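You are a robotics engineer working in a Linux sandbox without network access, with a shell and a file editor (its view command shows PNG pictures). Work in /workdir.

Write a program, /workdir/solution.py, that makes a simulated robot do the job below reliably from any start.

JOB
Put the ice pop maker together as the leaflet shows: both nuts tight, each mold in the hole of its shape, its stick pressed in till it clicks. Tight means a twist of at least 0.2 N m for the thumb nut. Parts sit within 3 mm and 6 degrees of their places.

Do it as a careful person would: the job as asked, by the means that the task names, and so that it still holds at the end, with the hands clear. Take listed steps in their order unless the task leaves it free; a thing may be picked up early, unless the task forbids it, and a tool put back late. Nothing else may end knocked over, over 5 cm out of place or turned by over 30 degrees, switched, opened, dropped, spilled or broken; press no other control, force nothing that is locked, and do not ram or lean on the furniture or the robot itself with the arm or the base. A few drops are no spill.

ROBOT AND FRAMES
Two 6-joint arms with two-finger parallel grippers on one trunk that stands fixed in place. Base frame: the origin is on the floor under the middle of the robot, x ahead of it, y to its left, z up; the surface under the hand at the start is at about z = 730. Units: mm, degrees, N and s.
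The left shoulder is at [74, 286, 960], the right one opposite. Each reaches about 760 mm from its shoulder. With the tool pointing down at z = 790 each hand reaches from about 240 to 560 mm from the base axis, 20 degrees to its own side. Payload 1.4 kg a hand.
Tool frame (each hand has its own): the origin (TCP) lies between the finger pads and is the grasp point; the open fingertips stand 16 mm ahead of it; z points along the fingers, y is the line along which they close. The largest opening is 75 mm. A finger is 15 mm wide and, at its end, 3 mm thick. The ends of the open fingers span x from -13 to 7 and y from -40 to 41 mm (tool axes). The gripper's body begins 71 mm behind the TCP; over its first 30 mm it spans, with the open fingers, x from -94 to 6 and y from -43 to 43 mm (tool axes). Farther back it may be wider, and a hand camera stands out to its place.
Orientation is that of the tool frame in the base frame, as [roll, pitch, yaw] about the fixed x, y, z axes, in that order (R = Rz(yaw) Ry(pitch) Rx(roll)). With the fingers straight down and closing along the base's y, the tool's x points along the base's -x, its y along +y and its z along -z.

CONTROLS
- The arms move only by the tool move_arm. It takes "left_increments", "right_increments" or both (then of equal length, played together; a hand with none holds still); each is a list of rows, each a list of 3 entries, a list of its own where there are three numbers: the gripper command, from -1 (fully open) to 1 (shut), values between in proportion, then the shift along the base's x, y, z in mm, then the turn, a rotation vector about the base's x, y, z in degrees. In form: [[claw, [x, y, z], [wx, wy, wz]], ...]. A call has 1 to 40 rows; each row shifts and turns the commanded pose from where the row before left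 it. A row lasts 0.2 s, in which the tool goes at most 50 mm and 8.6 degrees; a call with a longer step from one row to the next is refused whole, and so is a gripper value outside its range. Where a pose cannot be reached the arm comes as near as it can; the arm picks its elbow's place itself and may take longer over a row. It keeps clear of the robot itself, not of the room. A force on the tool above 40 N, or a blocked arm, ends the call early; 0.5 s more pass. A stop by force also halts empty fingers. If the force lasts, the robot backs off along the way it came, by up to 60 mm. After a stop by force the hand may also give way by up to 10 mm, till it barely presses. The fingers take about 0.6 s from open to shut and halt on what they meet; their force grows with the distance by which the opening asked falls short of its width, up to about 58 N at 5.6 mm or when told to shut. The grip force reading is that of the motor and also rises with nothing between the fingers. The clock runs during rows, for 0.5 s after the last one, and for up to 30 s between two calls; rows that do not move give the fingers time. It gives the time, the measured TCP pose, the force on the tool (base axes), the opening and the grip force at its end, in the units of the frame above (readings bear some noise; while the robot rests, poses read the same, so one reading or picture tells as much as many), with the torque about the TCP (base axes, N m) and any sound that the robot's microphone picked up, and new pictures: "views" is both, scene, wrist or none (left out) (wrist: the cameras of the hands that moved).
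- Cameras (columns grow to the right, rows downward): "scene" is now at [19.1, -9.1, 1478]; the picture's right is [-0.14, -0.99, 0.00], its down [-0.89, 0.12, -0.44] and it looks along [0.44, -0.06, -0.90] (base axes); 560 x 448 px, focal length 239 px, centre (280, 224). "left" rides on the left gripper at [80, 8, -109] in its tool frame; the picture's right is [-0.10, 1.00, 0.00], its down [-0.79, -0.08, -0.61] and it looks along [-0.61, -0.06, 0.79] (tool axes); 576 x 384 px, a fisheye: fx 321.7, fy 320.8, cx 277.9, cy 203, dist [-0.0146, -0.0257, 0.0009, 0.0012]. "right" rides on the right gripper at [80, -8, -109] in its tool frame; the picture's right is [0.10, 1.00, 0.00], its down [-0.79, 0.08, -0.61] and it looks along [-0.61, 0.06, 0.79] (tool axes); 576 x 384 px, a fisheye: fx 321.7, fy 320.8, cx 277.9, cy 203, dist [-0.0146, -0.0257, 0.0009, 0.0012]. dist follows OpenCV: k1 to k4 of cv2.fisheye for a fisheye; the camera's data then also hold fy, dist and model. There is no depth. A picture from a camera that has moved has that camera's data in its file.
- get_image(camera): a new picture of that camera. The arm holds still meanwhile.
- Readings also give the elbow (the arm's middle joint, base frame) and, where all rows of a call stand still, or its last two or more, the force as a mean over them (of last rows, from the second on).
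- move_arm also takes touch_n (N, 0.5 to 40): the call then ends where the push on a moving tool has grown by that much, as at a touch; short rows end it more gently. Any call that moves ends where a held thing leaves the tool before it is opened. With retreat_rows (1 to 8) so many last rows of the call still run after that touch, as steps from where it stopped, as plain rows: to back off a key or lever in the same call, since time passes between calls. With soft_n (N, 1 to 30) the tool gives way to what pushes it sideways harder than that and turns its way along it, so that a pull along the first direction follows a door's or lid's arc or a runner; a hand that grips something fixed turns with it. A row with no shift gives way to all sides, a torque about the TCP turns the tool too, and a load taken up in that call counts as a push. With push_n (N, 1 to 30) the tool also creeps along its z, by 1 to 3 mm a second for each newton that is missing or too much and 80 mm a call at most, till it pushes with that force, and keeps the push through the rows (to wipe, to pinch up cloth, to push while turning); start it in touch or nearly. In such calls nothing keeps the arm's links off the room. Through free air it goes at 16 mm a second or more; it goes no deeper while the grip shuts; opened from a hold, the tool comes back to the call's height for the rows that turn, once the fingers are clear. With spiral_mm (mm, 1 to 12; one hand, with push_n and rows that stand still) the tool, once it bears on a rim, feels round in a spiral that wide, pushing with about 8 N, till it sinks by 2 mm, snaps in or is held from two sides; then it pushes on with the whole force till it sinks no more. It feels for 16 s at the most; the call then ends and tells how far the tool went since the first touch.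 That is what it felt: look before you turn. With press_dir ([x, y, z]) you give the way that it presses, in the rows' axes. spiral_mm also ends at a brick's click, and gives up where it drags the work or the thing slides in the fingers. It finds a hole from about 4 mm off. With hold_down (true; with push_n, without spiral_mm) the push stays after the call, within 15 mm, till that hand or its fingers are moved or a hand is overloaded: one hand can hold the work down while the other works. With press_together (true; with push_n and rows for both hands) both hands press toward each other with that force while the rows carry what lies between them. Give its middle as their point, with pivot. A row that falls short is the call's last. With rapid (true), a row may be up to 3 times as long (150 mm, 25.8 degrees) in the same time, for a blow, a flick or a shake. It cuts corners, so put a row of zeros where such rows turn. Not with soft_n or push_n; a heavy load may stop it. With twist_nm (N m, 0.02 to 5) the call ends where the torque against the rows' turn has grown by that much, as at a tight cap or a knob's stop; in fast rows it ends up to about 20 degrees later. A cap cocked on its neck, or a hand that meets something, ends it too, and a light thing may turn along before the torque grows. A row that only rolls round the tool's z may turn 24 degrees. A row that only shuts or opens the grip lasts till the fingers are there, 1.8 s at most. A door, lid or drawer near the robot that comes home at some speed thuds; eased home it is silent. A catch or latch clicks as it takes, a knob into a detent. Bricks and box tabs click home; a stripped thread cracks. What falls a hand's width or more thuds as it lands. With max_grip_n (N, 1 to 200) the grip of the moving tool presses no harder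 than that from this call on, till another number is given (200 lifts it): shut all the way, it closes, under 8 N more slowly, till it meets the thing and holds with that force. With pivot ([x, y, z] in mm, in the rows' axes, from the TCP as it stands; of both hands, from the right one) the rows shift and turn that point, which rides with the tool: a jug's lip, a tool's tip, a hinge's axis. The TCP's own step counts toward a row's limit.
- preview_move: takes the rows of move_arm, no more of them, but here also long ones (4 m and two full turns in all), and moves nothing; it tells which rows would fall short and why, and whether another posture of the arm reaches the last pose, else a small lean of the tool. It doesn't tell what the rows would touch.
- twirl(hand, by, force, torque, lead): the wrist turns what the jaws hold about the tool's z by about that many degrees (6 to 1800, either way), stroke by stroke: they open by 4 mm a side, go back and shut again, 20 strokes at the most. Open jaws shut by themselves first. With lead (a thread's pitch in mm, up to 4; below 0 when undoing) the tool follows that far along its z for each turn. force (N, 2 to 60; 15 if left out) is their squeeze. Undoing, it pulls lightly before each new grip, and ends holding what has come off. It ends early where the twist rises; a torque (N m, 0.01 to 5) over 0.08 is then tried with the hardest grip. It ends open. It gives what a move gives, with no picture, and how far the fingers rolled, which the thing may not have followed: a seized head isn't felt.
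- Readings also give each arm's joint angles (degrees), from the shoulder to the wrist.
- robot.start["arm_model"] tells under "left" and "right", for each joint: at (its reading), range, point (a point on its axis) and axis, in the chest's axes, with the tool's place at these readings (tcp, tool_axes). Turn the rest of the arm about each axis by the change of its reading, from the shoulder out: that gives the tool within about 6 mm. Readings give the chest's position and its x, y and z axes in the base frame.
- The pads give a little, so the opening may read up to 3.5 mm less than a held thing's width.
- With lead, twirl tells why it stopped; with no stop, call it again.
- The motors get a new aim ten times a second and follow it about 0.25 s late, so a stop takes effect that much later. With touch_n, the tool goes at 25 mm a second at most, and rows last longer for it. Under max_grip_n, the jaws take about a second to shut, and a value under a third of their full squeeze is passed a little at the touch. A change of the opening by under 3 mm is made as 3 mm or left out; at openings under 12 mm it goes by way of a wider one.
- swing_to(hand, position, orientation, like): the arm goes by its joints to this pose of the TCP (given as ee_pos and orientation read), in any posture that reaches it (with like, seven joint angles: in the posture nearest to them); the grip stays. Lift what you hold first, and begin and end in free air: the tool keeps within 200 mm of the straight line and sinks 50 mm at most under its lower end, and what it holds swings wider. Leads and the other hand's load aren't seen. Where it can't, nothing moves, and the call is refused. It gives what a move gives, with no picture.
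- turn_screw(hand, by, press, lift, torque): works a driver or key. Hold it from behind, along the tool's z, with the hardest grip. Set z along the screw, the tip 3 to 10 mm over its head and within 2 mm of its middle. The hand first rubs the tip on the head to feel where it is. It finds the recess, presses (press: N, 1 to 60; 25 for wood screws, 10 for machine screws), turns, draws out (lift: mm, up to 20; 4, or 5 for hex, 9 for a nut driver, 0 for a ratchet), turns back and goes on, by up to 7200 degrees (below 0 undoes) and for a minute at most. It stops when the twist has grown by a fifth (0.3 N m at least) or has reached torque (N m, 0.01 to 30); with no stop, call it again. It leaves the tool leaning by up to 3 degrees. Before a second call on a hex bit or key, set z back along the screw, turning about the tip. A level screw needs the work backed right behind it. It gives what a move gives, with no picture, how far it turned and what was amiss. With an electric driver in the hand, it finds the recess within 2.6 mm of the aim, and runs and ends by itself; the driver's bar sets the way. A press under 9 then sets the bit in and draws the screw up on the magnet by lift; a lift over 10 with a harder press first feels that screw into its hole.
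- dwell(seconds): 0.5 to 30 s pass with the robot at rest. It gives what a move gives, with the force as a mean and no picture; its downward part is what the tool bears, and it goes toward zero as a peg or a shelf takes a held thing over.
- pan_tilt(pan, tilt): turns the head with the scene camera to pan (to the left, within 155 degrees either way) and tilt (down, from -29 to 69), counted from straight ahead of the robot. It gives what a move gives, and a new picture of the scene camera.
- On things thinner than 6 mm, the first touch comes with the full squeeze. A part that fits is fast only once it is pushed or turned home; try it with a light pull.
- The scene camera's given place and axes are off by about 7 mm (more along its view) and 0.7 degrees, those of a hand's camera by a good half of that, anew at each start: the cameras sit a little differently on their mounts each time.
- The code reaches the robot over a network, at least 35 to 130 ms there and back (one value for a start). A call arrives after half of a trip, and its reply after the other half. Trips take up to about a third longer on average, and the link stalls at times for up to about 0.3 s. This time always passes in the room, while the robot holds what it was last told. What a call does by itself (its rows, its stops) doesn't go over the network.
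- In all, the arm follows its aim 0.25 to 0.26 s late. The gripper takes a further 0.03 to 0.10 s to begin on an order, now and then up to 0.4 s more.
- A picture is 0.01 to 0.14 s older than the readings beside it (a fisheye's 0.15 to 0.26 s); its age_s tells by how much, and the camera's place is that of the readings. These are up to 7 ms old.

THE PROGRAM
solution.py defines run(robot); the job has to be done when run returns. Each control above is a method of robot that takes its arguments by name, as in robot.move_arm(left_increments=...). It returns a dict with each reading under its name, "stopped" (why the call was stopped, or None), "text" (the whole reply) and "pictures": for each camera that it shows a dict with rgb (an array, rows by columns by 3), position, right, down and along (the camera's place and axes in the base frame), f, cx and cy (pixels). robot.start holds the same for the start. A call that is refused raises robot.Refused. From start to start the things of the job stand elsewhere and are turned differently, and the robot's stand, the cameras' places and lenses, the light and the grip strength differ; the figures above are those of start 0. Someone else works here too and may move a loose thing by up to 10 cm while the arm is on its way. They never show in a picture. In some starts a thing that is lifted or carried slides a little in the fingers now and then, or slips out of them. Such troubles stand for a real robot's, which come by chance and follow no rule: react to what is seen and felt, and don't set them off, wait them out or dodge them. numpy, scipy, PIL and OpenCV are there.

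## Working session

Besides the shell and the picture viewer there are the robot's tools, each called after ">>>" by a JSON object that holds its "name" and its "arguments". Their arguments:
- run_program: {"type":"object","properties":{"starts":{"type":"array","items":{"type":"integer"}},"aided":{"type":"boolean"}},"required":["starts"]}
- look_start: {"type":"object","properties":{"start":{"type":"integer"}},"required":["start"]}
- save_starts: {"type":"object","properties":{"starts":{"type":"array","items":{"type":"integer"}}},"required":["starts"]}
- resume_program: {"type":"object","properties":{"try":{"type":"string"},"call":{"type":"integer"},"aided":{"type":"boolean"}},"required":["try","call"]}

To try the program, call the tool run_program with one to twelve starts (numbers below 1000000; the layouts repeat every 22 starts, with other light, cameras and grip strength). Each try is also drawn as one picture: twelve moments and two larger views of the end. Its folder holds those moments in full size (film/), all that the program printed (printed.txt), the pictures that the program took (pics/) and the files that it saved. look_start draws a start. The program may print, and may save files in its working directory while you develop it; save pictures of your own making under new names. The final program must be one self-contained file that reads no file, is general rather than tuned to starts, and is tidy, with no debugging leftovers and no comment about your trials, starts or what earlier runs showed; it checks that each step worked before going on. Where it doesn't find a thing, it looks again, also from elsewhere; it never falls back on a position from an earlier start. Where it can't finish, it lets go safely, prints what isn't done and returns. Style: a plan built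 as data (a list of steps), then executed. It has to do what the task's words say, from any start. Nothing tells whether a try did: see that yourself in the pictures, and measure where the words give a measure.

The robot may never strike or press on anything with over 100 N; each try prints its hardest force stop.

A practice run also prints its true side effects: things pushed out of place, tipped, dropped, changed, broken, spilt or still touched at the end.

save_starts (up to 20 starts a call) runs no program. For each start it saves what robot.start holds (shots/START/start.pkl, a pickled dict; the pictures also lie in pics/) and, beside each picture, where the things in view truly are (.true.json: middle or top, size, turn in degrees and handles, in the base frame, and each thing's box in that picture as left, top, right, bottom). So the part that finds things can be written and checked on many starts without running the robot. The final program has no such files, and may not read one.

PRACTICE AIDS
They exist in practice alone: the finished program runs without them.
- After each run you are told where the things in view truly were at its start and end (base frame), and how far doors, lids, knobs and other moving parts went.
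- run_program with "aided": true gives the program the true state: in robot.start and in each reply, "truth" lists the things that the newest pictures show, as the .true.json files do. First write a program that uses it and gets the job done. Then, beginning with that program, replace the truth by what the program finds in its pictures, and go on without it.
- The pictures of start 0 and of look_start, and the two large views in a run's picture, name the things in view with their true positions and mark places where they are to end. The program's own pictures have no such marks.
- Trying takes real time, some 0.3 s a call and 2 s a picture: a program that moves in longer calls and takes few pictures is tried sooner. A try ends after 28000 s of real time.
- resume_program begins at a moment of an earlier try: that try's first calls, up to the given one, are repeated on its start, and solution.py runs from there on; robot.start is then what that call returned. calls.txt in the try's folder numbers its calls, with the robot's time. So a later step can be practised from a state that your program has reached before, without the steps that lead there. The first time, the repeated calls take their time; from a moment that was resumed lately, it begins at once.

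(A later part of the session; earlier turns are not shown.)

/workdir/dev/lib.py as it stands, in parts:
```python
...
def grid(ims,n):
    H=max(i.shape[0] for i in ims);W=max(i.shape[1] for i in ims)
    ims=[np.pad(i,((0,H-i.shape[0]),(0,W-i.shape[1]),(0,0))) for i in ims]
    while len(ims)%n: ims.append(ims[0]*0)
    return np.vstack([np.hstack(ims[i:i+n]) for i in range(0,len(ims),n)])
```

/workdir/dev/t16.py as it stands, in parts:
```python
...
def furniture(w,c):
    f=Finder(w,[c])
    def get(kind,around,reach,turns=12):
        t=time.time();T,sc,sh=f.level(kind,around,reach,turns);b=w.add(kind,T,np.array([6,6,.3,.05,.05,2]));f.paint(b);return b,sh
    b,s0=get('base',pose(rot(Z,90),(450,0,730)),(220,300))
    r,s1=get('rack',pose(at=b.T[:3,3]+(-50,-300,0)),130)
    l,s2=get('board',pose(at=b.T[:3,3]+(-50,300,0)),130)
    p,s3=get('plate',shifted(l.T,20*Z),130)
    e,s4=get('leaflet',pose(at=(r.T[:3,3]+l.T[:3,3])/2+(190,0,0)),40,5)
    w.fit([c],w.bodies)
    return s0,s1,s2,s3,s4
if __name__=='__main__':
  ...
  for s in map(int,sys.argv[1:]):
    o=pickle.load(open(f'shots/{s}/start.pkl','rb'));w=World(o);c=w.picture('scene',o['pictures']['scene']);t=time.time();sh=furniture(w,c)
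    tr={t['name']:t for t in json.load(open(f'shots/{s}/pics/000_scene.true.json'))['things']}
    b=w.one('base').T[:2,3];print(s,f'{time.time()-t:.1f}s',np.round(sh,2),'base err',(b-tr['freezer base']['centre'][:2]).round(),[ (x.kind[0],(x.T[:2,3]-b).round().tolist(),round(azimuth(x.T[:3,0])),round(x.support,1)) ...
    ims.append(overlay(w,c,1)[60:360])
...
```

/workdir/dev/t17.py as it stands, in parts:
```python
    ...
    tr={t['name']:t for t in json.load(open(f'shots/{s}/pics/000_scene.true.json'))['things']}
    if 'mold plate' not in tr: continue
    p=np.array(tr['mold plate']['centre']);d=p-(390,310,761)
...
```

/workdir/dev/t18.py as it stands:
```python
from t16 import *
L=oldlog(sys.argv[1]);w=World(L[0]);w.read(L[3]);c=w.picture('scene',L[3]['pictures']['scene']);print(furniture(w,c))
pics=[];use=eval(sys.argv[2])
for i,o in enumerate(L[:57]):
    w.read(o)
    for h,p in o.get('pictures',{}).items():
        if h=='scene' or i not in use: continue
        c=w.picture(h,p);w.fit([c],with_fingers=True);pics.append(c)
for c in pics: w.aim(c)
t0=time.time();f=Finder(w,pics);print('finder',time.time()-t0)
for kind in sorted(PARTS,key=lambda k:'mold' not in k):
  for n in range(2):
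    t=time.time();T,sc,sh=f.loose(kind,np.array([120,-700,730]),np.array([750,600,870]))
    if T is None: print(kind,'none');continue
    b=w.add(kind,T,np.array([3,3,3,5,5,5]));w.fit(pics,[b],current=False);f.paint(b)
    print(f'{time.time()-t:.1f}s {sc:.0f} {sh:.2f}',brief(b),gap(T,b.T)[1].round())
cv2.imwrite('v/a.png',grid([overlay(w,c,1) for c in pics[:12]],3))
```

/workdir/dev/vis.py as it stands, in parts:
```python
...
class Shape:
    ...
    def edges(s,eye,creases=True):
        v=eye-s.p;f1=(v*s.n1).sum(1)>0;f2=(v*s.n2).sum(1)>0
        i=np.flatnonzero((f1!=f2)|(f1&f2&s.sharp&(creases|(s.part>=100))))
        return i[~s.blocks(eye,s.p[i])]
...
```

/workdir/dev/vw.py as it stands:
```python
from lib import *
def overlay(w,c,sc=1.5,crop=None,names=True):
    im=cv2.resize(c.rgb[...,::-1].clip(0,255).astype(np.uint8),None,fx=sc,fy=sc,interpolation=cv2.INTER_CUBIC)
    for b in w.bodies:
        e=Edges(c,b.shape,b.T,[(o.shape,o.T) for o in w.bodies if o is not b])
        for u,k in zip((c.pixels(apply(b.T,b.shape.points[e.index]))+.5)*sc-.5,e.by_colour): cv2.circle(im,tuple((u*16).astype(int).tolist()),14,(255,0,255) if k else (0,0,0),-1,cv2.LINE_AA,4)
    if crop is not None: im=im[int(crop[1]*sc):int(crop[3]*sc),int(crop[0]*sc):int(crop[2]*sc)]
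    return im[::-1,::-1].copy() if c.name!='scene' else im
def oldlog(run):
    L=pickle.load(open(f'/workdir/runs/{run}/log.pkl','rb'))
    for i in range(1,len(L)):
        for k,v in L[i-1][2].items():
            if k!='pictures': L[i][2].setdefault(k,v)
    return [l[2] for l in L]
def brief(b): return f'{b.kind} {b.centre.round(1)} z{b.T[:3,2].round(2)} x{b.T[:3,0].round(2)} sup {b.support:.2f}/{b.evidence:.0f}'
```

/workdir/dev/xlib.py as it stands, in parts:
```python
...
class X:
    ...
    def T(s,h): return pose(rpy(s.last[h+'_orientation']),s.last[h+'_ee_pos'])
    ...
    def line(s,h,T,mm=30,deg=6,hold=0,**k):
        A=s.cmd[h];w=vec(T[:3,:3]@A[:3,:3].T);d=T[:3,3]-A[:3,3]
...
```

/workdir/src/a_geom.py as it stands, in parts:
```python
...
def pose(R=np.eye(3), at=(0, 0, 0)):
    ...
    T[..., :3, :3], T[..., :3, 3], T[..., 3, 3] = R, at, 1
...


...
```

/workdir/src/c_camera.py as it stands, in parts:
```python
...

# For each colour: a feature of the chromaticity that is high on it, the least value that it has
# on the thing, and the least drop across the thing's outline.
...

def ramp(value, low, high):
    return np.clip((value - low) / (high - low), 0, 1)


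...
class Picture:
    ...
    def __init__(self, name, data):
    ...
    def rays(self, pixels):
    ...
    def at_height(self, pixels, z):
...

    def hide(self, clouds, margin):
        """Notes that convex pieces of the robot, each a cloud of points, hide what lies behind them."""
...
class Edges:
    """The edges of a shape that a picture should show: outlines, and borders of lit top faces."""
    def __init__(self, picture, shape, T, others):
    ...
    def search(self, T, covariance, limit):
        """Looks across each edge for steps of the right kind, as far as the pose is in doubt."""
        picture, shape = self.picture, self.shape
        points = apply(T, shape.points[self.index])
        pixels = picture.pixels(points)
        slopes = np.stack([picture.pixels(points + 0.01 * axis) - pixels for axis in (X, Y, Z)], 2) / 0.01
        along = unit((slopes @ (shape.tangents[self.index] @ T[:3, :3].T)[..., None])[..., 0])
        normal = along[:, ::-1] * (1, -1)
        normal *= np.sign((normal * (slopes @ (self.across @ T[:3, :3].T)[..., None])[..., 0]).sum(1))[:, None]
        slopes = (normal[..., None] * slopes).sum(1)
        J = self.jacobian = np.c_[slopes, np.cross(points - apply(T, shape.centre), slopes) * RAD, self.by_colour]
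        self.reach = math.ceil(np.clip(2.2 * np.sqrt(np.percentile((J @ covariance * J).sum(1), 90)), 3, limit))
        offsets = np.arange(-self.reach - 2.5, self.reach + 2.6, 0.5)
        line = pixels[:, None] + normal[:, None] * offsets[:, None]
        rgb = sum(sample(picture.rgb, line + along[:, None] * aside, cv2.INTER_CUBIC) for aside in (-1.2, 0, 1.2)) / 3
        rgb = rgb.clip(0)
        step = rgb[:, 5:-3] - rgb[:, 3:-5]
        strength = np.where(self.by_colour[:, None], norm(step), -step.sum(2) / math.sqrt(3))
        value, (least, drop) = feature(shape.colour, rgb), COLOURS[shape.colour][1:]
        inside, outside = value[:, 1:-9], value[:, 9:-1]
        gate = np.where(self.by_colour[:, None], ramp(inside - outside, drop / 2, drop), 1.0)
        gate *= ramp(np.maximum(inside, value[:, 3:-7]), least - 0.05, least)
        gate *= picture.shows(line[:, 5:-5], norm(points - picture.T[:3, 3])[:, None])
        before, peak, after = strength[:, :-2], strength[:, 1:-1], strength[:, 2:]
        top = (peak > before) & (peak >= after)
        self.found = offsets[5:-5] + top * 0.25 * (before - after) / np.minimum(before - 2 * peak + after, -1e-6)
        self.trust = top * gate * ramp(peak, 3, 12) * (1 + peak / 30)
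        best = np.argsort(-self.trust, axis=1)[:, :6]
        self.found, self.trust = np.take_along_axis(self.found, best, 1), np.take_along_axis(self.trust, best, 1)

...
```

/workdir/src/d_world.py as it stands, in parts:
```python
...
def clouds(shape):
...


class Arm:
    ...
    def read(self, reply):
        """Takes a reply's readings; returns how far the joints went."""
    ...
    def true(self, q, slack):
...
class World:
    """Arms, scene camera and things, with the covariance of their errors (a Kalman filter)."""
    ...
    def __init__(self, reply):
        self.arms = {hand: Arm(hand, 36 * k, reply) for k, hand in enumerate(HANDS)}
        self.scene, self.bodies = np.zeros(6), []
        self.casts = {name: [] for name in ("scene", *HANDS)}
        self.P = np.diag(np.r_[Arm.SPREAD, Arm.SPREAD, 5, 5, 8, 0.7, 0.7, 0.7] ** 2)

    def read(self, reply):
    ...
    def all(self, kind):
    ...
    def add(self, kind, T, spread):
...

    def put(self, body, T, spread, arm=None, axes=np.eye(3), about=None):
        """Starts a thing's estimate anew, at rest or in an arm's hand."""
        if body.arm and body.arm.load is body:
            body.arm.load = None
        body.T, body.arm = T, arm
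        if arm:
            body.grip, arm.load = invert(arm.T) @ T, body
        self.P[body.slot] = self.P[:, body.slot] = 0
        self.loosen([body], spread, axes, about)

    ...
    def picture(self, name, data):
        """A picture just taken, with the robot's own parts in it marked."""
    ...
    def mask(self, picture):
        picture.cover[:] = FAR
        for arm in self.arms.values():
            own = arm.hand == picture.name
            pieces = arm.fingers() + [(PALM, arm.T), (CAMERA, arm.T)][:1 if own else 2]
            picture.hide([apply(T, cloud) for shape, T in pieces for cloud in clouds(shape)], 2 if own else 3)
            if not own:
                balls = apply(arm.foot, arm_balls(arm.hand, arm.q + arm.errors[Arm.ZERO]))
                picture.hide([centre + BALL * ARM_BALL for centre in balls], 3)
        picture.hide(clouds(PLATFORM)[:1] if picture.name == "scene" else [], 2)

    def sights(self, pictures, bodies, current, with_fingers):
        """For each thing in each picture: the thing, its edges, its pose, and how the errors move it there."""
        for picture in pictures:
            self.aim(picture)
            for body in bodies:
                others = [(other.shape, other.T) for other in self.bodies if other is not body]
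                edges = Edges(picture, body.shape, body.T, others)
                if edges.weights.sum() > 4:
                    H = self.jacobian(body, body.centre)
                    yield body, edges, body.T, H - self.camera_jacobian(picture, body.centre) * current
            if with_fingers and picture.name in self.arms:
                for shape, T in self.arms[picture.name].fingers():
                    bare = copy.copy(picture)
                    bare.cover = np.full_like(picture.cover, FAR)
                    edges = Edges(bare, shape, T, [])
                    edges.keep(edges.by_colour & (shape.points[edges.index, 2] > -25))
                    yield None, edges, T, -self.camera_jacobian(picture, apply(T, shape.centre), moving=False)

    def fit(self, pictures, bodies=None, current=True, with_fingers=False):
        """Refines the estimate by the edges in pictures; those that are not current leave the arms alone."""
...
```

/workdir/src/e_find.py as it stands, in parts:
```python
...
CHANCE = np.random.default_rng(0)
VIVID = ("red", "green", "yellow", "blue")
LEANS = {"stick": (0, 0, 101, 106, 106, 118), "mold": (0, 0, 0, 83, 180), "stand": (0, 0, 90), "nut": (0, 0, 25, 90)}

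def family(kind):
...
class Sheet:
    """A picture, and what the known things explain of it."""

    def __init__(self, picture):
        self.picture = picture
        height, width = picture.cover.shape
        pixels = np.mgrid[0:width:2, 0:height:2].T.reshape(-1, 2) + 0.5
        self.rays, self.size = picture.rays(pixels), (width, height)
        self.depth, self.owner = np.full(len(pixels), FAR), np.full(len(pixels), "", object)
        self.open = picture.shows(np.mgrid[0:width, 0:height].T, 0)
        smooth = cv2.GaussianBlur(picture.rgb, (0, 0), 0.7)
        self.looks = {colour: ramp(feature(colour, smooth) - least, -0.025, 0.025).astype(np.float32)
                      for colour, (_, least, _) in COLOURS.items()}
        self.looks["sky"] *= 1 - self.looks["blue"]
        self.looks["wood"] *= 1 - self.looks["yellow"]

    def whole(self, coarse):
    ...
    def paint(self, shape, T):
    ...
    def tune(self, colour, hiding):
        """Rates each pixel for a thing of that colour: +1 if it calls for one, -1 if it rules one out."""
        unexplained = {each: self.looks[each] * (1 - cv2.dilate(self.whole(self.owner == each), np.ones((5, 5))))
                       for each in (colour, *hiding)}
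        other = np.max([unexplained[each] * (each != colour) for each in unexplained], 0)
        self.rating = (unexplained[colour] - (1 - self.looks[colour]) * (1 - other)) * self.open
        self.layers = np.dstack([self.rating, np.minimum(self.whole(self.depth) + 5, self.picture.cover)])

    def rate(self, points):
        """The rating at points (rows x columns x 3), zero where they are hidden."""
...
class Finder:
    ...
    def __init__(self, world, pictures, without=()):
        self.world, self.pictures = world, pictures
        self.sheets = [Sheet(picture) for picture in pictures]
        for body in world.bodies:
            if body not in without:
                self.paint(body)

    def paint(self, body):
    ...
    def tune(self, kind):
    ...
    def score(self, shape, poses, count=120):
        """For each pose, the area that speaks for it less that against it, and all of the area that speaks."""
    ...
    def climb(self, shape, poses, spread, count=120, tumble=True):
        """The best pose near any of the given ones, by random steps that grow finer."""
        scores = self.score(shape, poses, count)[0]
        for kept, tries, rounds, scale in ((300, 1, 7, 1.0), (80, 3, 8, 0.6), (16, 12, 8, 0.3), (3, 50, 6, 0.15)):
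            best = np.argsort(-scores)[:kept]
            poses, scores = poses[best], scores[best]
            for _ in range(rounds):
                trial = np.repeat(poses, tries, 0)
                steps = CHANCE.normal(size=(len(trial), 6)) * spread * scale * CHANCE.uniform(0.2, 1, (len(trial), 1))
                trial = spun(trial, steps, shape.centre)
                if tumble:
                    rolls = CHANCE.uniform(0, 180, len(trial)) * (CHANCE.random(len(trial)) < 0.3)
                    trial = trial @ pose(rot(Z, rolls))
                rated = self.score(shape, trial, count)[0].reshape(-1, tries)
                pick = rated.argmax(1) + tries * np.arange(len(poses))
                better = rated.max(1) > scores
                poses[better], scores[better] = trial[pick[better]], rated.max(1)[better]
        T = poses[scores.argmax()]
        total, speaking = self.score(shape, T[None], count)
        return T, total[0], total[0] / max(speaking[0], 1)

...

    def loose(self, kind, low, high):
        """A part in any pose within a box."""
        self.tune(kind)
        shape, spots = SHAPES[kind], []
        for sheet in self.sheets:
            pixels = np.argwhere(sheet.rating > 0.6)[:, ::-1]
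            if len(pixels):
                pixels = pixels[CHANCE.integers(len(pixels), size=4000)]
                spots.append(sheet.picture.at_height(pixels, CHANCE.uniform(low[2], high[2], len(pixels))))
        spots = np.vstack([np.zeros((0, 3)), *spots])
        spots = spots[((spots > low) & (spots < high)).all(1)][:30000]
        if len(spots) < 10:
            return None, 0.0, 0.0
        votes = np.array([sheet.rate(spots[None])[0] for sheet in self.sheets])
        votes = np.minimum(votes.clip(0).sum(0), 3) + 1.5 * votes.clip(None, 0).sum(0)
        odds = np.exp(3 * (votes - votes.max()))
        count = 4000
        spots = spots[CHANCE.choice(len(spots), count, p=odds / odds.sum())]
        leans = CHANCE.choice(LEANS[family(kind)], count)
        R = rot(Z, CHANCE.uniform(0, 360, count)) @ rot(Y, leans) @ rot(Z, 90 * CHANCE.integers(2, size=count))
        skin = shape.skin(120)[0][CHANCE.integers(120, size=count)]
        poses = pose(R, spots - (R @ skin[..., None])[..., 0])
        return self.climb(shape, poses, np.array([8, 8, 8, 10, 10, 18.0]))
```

View /workdir/v/a.png

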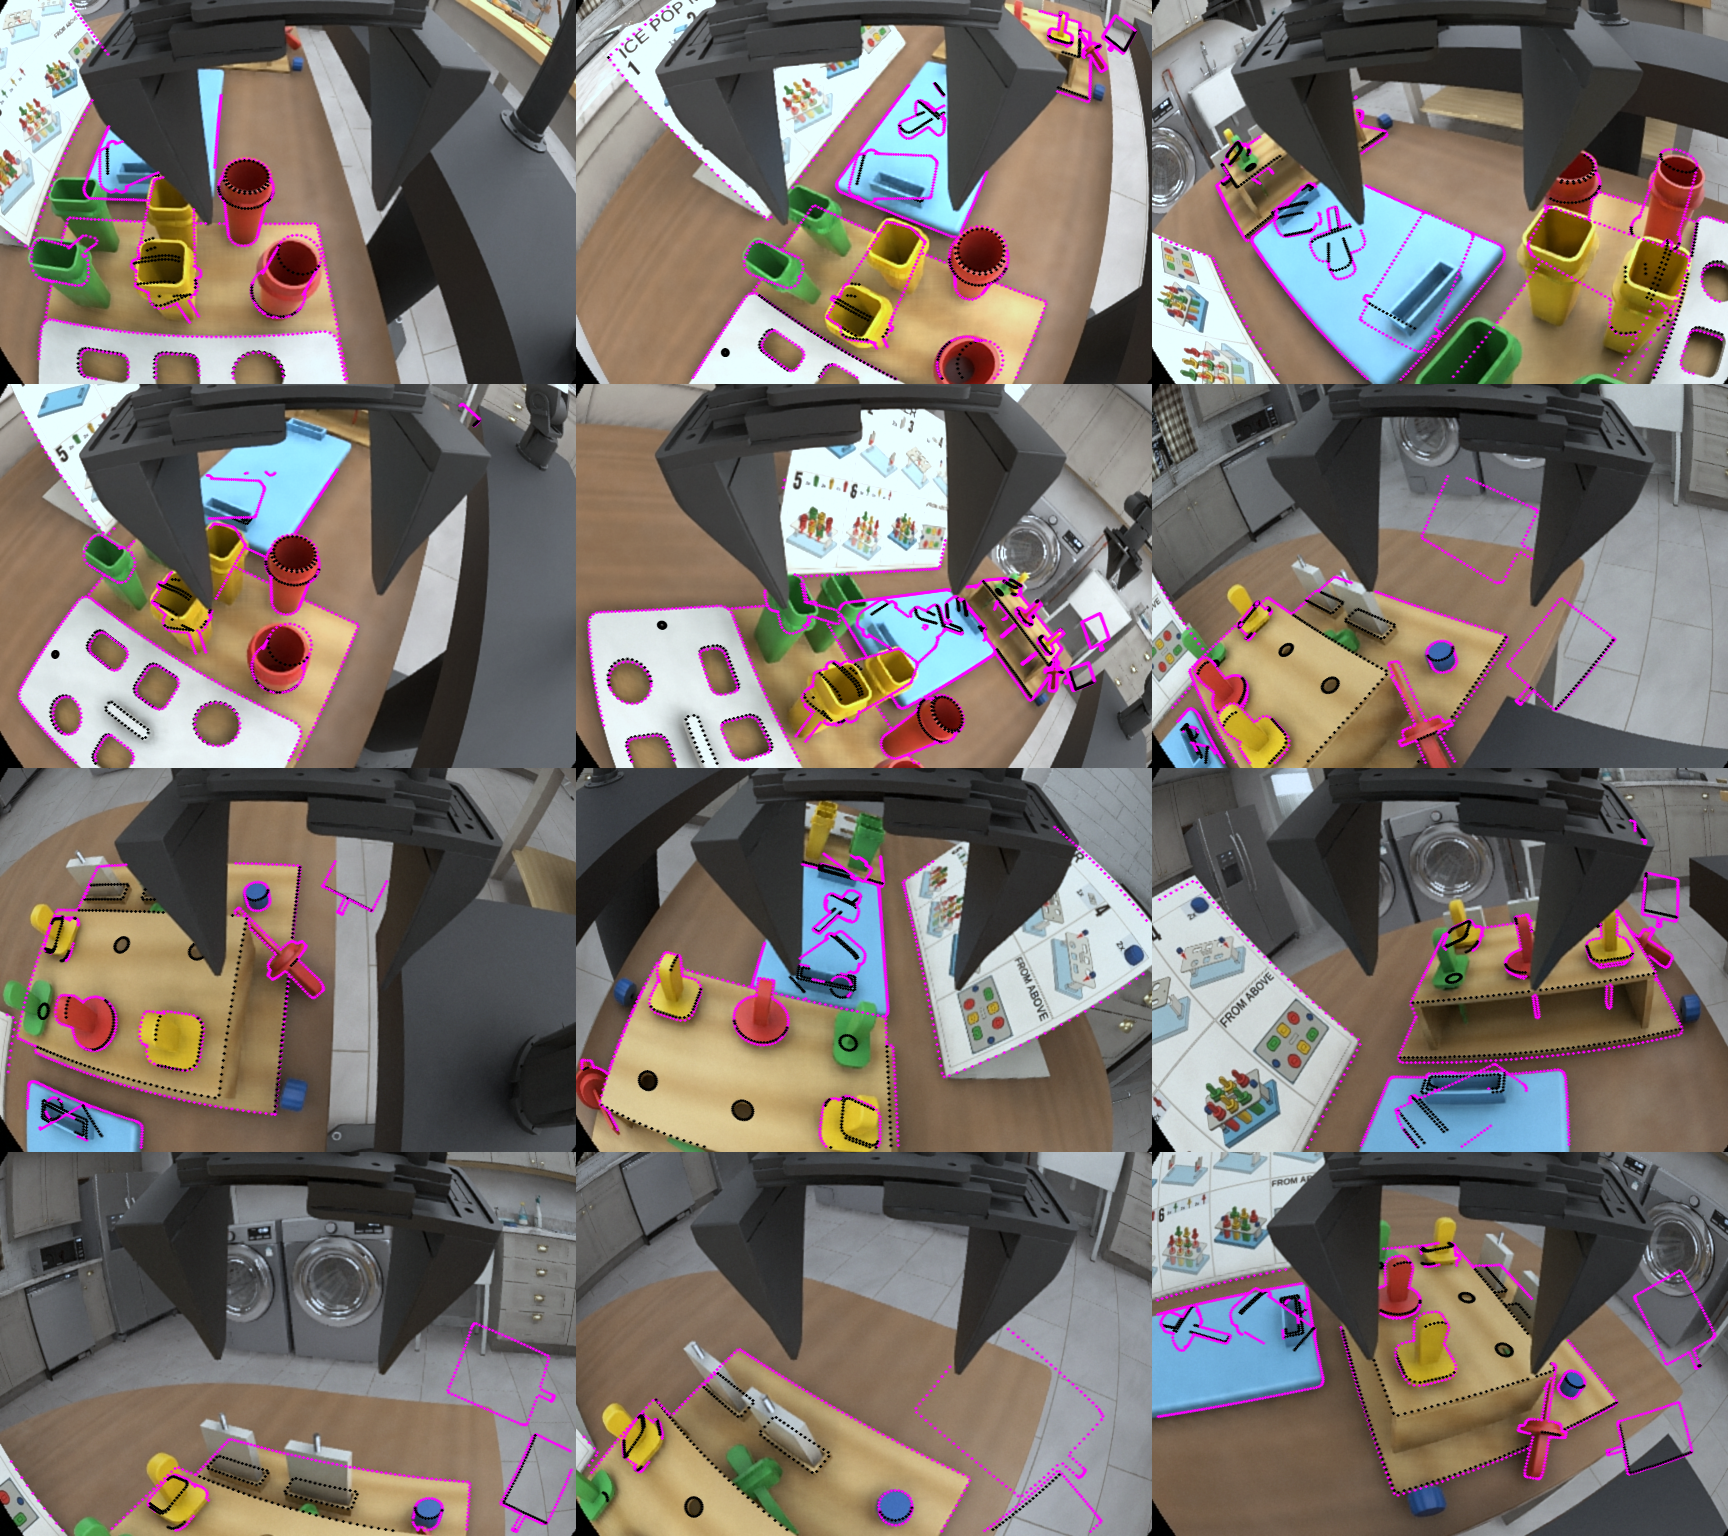

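```bash
cd /workdir; cat > dev/t19.py <<'E'
from t16 import *
import json
data={}
for s in (0,8,21):
    L=oldlog(f'005_start{s}');w=World(L[0]);w.read(L[3]);c=w.picture('scene',L[3]['pictures']['scene']);furniture(w,c)
    tr={}
    for f in glob.glob(f'shots/{s}/pics/*.true.json'):
        for t in json.load(open(f))['things']: tr[tuple(t['centre'])]=t
    pics=[]
    for i,o in enumerate(L[:57]):
        w.read(o)
        for h,p in o.get('pictures',{}).items():
            if h=='scene' or i<4: continue
            c=w.picture(h,p);w.fit([c],with_fingers=i in (4,5,29,30));pics.append(c)
    p=[t for t in tr.values() if t['name']=='mold plate'][0];b0=[t for t in tr.values() if t['name']=='freezer base'][0]
    d=w.one('base').centre-b0['centre'];d[2]=0
    for t in tr.values():
        k=t['name'].replace('pop ','').replace('end ','').replace('thumb ','')
        if k in PARTS and t['tilt']==0:
            b=w.add(k,pose(rot(Z,t['yaw']),np.array(t['centre'])+d-SHAPES[k].centre),np.array([3,3,.5,.2,.2,2]));w.fit(pics[::2],[b],current=False)
    pickle.dump((w,pics),open(f'/tmp/w{s}.pkl','wb'))
    for c in pics[::2]:
        w.aim(c);sh=Sheet(c)
        for b in w.bodies:
            if b.kind!='leaflet': sh.paint(b.shape,b.T)
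        hit=c.T[:3,3]+sh.rays*((730-c.T[2,3])/np.minimum(sh.rays[:,2],-1e-3))[:,None]-w.one('rack').T[:3,3]
        sh.owner[(sh.owner=='')&(hit[:,0]>-180)&(hit[:,0]<180)&(hit[:,1]>-250)&(hit[:,1]<850)]='table'
        sm=cv2.GaussianBlur(c.rgb,(0,0),.7)
        for k in set(sh.owner)-{''}:
            m=(cv2.erode(sh.whole(sh.owner==k),np.ones((5,5)))>.5)&sh.open;v=sm[m]
            data.setdefault(k,[]).append(v[::max(1,len(v)//1500)])
data={k:np.vstack(v) for k,v in data.items()};pickle.dump(data,open('dev/colours.pkl','wb'))
col=dict(red=(0,0,255),green=(0,160,0),yellow=(0,200,220),blue=(255,0,0),sky=(255,200,0),white=(120,120,120),wood=(200,0,200),table=(0,0,0))
ims=[]
for lo,hi in ((0,50),(50,110),(110,170),(170,260)):
    im=np.full((600,800,3),255,np.uint8)
    for x in np.arange(-.3,.8,.1): cv2.line(im,(int(250+x*700),0),(int(250+x*700),600),(200,200,200) if abs(x)>.01 else (0,0,0))
    for y in np.arange(-.3,.6,.1): cv2.line(im,(0,int(380-y*700)),(800,int(380-y*700)),(200,200,200) if abs(y)>.01 else (0,0,0))
    for k,v in data.items():
        v=v[(v.mean(1)>lo)&(v.mean(1)<=hi)];v=v[CHANCE.permutation(len(v))[:2500]];t=v.sum(1)+12;u=(250+(v[:,0]-v[:,1])/t*700).astype(int).clip(0,799);y=(380-(v[:,1]-v[:,2])/t*700).astype(int).clip(0,599);im[y,u]=col[k]
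    cv2.putText(im,f'{lo}-{hi}',(5,25),0,.8,(0,0,0));ims.append(im)
cv2.imwrite('v/a.png',grid(ims,2))
E
python3 dev/t19.py
```

```text
Traceback (most recent call last):
  File "/workdir/dev/t19.py", line 5, in <module>
    L=oldlog(f'005_start{s}');w=World(L[0]);w.read(L[3]);c=w.picture('scene',L[3]['pictures']['scene']);furniture(w,c)
  File "/workdir/dev/vw.py", line 10, in oldlog
    L=pickle.load(open(f'/workdir/runs/{run}/log.pkl','rb'))
                  ~~~~^^^^^^^^^^^^^^^^^^^^^^^^^^^^^^^^^^^^^
FileNotFoundError: [Errno 2] No such file or directory: '/workdir/runs/005_start8/log.pkl'
```

View /workdir/v/a.png

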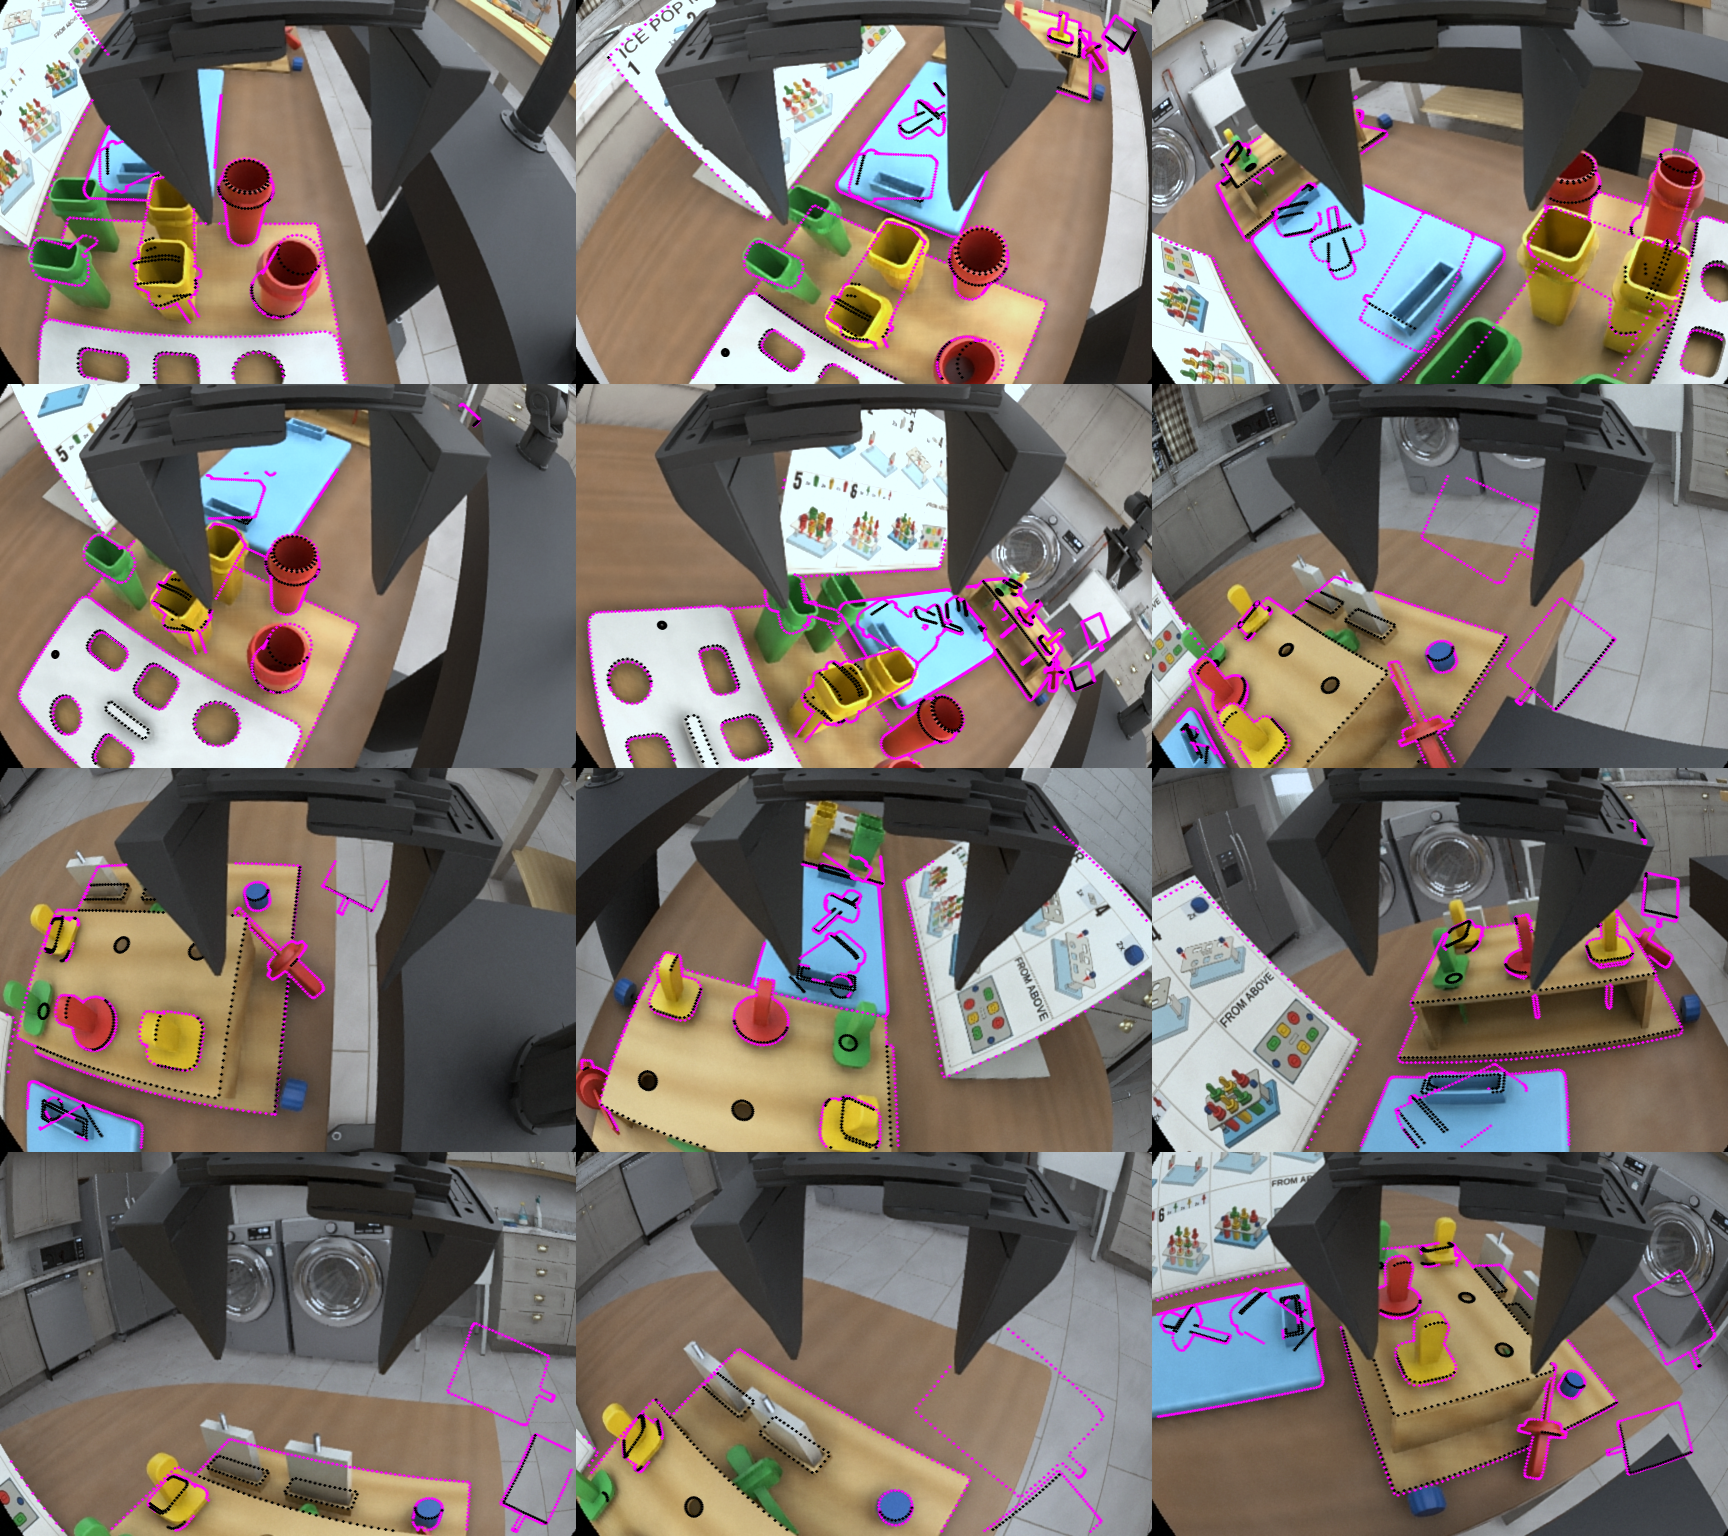

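```bash
cd /workdir; sed -i 's/for s in (0,8,21)/for s in (0,21)/' dev/t19.py; python3 dev/t19.py && python3 -c "
import cv2;im=cv2.imread('v/a.png');cv2.imwrite('v/a.png',cv2.resize(im,None,fx=.75,fy=.75,interpolation=cv2.INTER_AREA))" && echo ok
```

```text
ok
```

View /workdir/v/a.png

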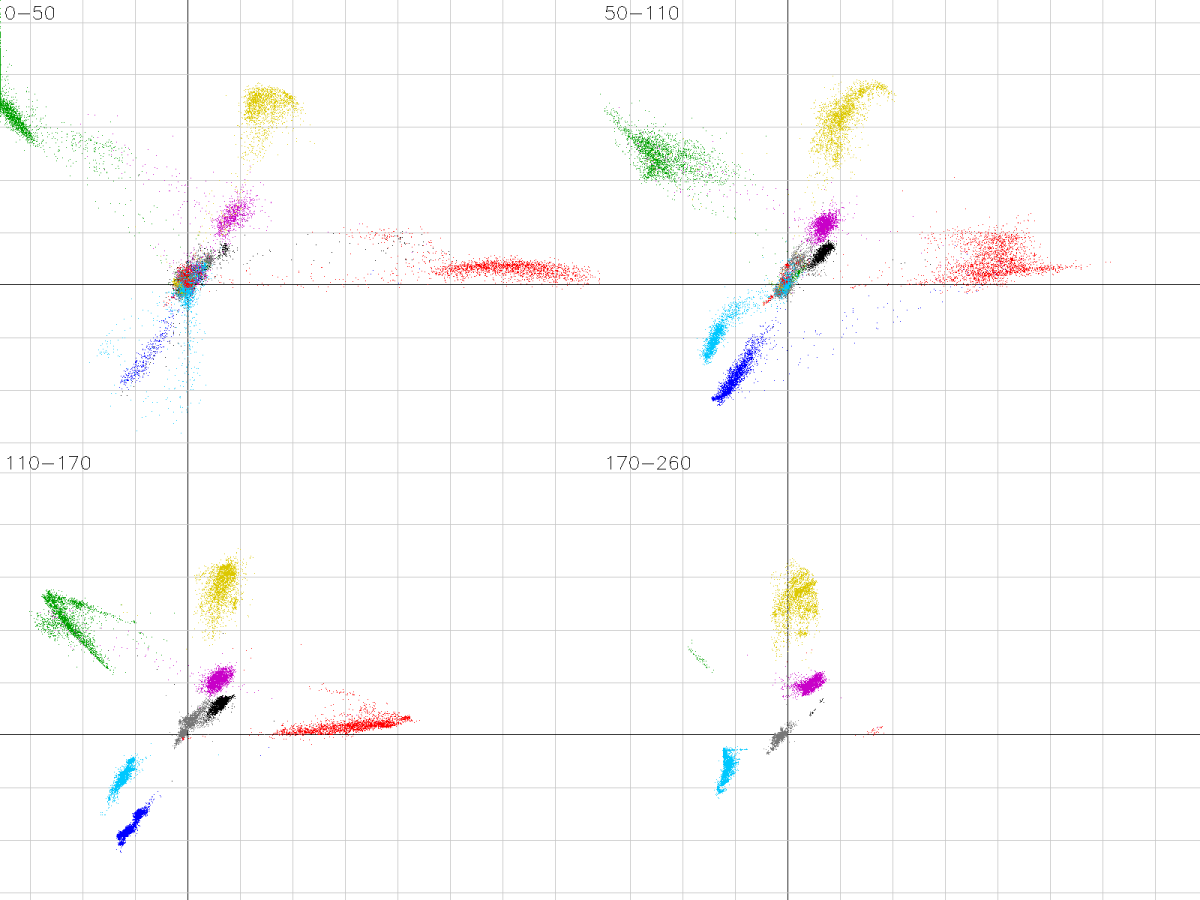

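```bash
cd /workdir; python3 - <<'E'
s=open('src/c_camera.py').read()
a=s.index('# For each colour');b=s.index('def ramp')
s=s[:a]+'''# For each colour: a feature that is high on it (u and v are red less green and green less blue,
# as shares of their sum), the least value that it has on the thing, and its least drop at the outline.
COLOURS = {
    "red": (lambda u, v, light: u - 0.6 * abs(v), 0.12, 0.08),
    "green": (lambda u, v, light: np.minimum(-u, v), 0.06, 0.07),
    "yellow": (lambda u, v, light: v - 0.3 * u.clip(0) + 2 * (u + 0.02).clip(None, 0), 0.165, 0.06),
    "blue": (lambda u, v, light: 0.6 * u.clip(None, 0) - v, 0.06, 0.04),
    "sky": (lambda u, v, light: -u - 2 * v.clip(0), 0.06, 0.05),
    "white": (lambda u, v, light: 0.3 * np.minimum(light, 0.35) - abs(u) - 0.4 * abs(v), 0.048, 0.022),
    "wood": (lambda u, v, light: v - 0.5 * abs(u) + 0.04 * light, 0.068, 0.03),
    "dark": (lambda u, v, light: -0.4 * light - abs(u) - abs(v), -0.26, 0.06),
}
FAR = 1e5


def feature(colour, rgb):
    red, green, blue = np.moveaxis(rgb, -1, 0)
    total = red + green + blue + 12
    return COLOURS[colour][0]((red - green) / total, (green - blue) / total, total / 777)


'''+s[b:]
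s=s.replace("least - 0.05, least)","least - drop / 2, least)")
open('src/c_camera.py','w').write(s)
s=open('src/d_world.py').read()
s=s.replace('''        picture.hide(clouds(PLATFORM)[:1] if picture.name == "scene" else [], 2)
''','')
s=s.replace('''                edges = Edges(picture, body.shape, body.T, others)''','''                edges = Edges(picture, body.shape, body.T, others + [(PLATFORM, np.eye(4))])''')
s=s.replace('''    def put(self, body''','''    def remove(self, body):
        kept = np.setdiff1d(np.arange(len(self.P)), body.slot)
        self.P = self.P[np.ix_(kept, kept)]
        self.bodies.remove(body)
        for other in self.bodies:
            other.slot = np.searchsorted(kept, other.slot)

    def put(self, body''')
open('src/d_world.py','w').write(s)
s=open('src/e_find.py').read()
s=s.replace('''        self.looks = {colour: ramp(feature(colour, smooth) - least, -0.025, 0.025).astype(np.float32)
                      for colour, (_, least, _) in COLOURS.items()}
''','''        self.looks = {colour: ramp(feature(colour, smooth) - least, -drop / 3, drop / 3).astype(np.float32)
                      for colour, (_, least, drop) in COLOURS.items()}
''').replace('''        self.looks["wood"] *= 1 - self.looks["yellow"]
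''','''        self.looks["wood"] *= 1 - np.maximum(self.looks["yellow"], self.looks["green"])
        ground = picture.at_height(pixels, TABLE)[:, :2]
        self.off_table = self.whole(((ground < table[0]) | (ground > table[1])).any(1))
        self.paint(PLATFORM, np.eye(4))
''').replace("def __init__(self, picture):","def __init__(self, picture, table):")
s=s.replace('''        self.rating = (unexplained''','''        if colour == "white":
            unexplained[colour] *= 1 - self.off_table * (self.whole(self.owner == "") > 0)
        self.rating = (unexplained''')
s=s.replace("[Sheet(picture) for","[Sheet(picture, world.table) for")
s=s.replace('''LEANS = {"stick": (0, 0, 101, 106, 106, 118), "mold": (0, 0, 0, 83, 180), "stand": (0, 0, 90), "nut": (0, 0, 25, 90)}''','''LEANS = {"stick": (0, 104, 116), "mold": (0, 83, 180), "stand": (0, 90), "nut": (0, 90)}''')
a=s.index('    def loose(')
s=s[:a]+'''    def spots(self, low, high, count):
        """Points in a box at which the pictures agree on an unexplained thing of the colour."""
        spots = [np.zeros((0, 3))]
        for sheet in self.sheets:
            pixels = np.argwhere(sheet.rating > 0.6)[:, ::-1]
            if len(pixels):
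                pixels = pixels[CHANCE.integers(len(pixels), size=30000 // len(self.sheets))]
                spots.append(sheet.picture.at_height(pixels, CHANCE.uniform(low[2], high[2], len(pixels))))
        spots = np.vstack(spots)
        spots = spots[((spots > low) & (spots < high)).all(1)]
        if len(spots) < 10:
            return None
        votes = np.array([sheet.rate(spots[None])[0] for sheet in self.sheets])
        votes = np.minimum(votes.clip(0).sum(0), 3) + 1.5 * votes.clip(None, 0).sum(0)
        odds = np.exp(3 * (votes - votes.max()))
        return spots[CHANCE.choice(len(spots), count, p=odds / odds.sum())]

    def judge(self, kind, T):
        """Fits a pose to the edges. Gives the pose, and a merit that is zero unless the thing is there."""
        trial = self.world.add(kind, T, np.array([2, 2, 2, 3, 3, 5.0]))
        self.world.fit(self.pictures, [trial], current=False)
        self.world.remove(trial)
        total, speaking = self.score(trial.shape, trial.T[None], 400)
        there = trial.support > 0.45 and total[0] > max(0.45 * speaking[0], 100)
        return trial.T, total[0] * trial.support * there

    def loose(self, kind, low, high, count=1500):
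        """The best pose of a part within a box, standing or lying, and its merit."""
        self.tune(kind)
        shape, spots, found = SHAPES[kind], self.spots(low, high, count), [(None, 0.0)]
        for lean in LEANS[family(kind)] if spots is not None else ():
            R = rot(Z, CHANCE.uniform(0, 360, count)) @ rot(Y, lean) @ rot(Z, 90 * CHANCE.integers(2, size=count))
            skin = shape.skin(120)[0][CHANCE.integers(120, size=count)]
            poses = pose(R, spots - (R @ skin[..., None])[..., 0])
            T, total, share = self.climb(shape, poses, np.array([8, 8, 8, 5, 5, 18.0]))
            if share > 0.3:
                found.append(self.judge(kind, T))
        return max(found, key=lambda each: each[1])
'''
s=s.replace("((300, 1, 7, 1.0), (80, 3, 8, 0.6), (16, 12, 8, 0.3), (3, 50, 6, 0.15))","((150, 1, 7, 1.0), (40, 3, 8, 0.7), (10, 10, 8, 0.4), (2, 40, 6, 0.2))")
open('src/e_find.py','w').write(s)
s=open('src/d_world.py').read()
s=s.replace('''        self.casts = {''','''        self.table = np.array([[150.0, -700], [800, 700]])
        self.casts = {''')
open('src/d_world.py','w').write(s)
s=open('dev/t16.py').read()
s=s.replace("    w.fit([c],w.bodies)\n","    w.fit([c],w.bodies);w.table=np.array([r.T[:2,3]-(190,240),l.T[:2,3]+(200,240)])\n")
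open('dev/t16.py','w').write(s)
s=open('dev/t18.py').read()
s=s.replace("T,sc,sh=f.loose","T,sc=f.loose").replace("np.array([3,3,3,5,5,5])","np.ones(6)").replace(" {sh:.2f}","").replace("if T is None","if not sc").replace("pics[:12]","pics[::2]")
open('dev/t18.py','w').write(s)
E
python3 dev/t18.py 005_start21 "[5,6,8,17,18,32,33,35,38,42,45,50]";python3 dev/t18.py 005_start0 "[5,6,8,17,18,32,33,35,38,42,45,50]"
```

```text
(np.float64(0.9512270058064527), np.float64(0.9210263860584036), np.float64(0.8999244492376656), np.float64(0.9773498553856081), np.float64(0.8746944769792508))
finder 0.7960846424102783
1.3s 9883 round mold [330.   60.1 782.1] z[0. 0. 1.] x[ 1.    0.02 -0.  ] sup 0.75/540 [ 0. -0. -0.]
1.3s 6786 round mold [301.7 142.1 782.4] z[-0.  0.  1.] x[ 0.03 -1.    0.  ] sup 0.74/455 [-0. -0. -0.]
1.5s 9365 square mold [391.9  80.8 782.1] z[ 0. -0.  1.] x[-1. -0.  0.] sup 0.76/596 [-0.  0.  0.]
1.4s 9425 square mold [391.3 143.  782.9] z[0. 0. 1.] x[ 1.    0.01 -0.  ] sup 0.82/683 [ 0.  0. -0.]
1.3s 8332 flat mold [482.1  81.3 782.2] z[0. 0. 1.] x[-1.   -0.01  0.  ] sup 0.78/436 [ 0. -0. -0.]
1.4s 8319 flat mold [481.2 143.7 782.8] z[-0. -0.  1.] x[-1.   -0.01 -0.  ] sup 0.79/480 [0. 0. 0.]
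stand none
stand none
1.4s 1691 nut [ 282.1 -507.8  746.5] z[ 0.03 -0.06  1.  ] x[-0.8  -0.6  -0.01] sup 0.84/162 [ 1. -0. -0.]
1.2s 932 nut [ 226.6 -312.6  744.3] z[-0.99  0.17 -0.02] x[-0.07 -0.5  -0.86] sup 0.70/141 [-0.  0. -0.]
2.2s 5427 round stick [ 386.8 -339.2  799.1] z[-0.  0.  1.] x[-0.13  0.99 -0.  ] sup 0.77/368 [-0.  0. -1.]
2.0s 4409 round stick [ 250.4 -435.7  762.1] z[-0.73  0.49 -0.48] x[-0.39  0.28  0.88] sup 0.81/445 [-0.  0. -0.]
2.2s 7746 square stick [ 461.  -414.9  799.8] z[-0.01  0.01  1.  ] x[ 0.01  1.   -0.01] sup 0.82/489 [-0. -0. -0.]
2.0s 6994 square stick [ 311.7 -338.6  799.3] z[-0.01  0.    1.  ] x[-0.01 -1.    0.  ] sup 0.83/436 [-0. -0. -0.]
2.2s 4822 flat stick [ 461.7 -339.9  799.6] z[-0.01  0.    1.  ] x[ 0.01  1.   -0.  ] sup 0.77/404 [-0.  0. -0.]
1.9s 1883 flat stick [ 378.1 -457.7  754.9] z[ 0.95 -0.25 -0.21] x[-0.25 -0.97  0.02] sup 0.76/151 [ 1. -0. -0.]
(np.float64(0.9906206533369629), np.float64(0.8560895130851108), np.float64(0.8224808849002164), np.float64(0.9713677831171814), np.float64(0.8949785836324884))
finder 0.8237299919128418
1.7s 10389 round mold [296.6 148.2 782.2] z[ 0. -0.  1.] x[-0.98  0.19  0.  ] sup 0.77/579 [-0.  0.  0.]
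1.7s 6102 round mold [296.9 210.2 782.5] z[-0. -0.  1.] x[-0.96  0.29 -0.  ] sup 0.76/420 [-0.  0.  0.]
1.7s 9591 square mold [387.  147.7 781.6] z[-0. -0.  1.] x[-0.01 -1.   -0.  ] sup 0.73/670 [0. 0. 0.]
2.0s 9963 square mold [386.7 210.  782.9] z[0. 0. 1.] x[ 1.   -0.01 -0.  ] sup 0.83/680 [ 0. -0. -0.]
1.8s 8510 flat mold [477.2 209.5 782.2] z[-0.  0.  1.] x[-1. -0. -0.] sup 0.79/440 [-0.  0. -0.]
1.5s 7650 flat mold [476.8 147.6 782.6] z[-0.  0.  1.] x[-1. -0. -0.] sup 0.81/428 [-0.  0.  0.]
stand none
stand none
1.4s 1923 nut [ 241.7 -292.1  747.9] z[0.06 0.   1.  ] x[ 0.6   0.8  -0.03] sup 0.83/204 [ 0.  0. -0.]
1.3s 1306 nut [ 247.5 -448.9  747.3] z[ 0.03 -0.05  1.  ] x[-0.25 -0.97 -0.04] sup 0.81/152 [ 1.  0. -0.]
2.1s 7043 round stick [ 238.7 -386.6  760.8] z[-0.89 -0.1  -0.44] x[-0.45  0.02  0.89] sup 0.83/501 [-0. -0.  0.]
2.0s 3200 round stick [ 392.2 -396.8  762. ] z[ 0.73 -0.62 -0.28] x[ 0.62  0.78 -0.1 ] sup 0.56/270 [-0.  0. -0.]
2.3s 7273 square stick [ 460.1 -344.8  800.1] z[-0.02  0.01  1.  ] x[ 0.01  1.   -0.01] sup 0.82/475 [-0.  0. -0.]
1.9s 4304 square stick [ 195.4 -237.6  752.5] z[-0.07 -0.95 -0.32] x[ 1.   -0.07 -0.03] sup 0.79/600 [ 0. -0. -0.]
2.1s 5963 flat stick [ 311.9 -447.5  755. ] z[-0.01  0.98 -0.21] x[-1.   -0.01 -0.02] sup 0.79/554 [ 0.  0. -0.]
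2.1s 4970 flat stick [ 460.5 -269.8  799.7] z[-0.01  0.    1.  ] x[ 0.01  1.   -0.  ] sup 0.79/402 [-0. -0. -0.]
```

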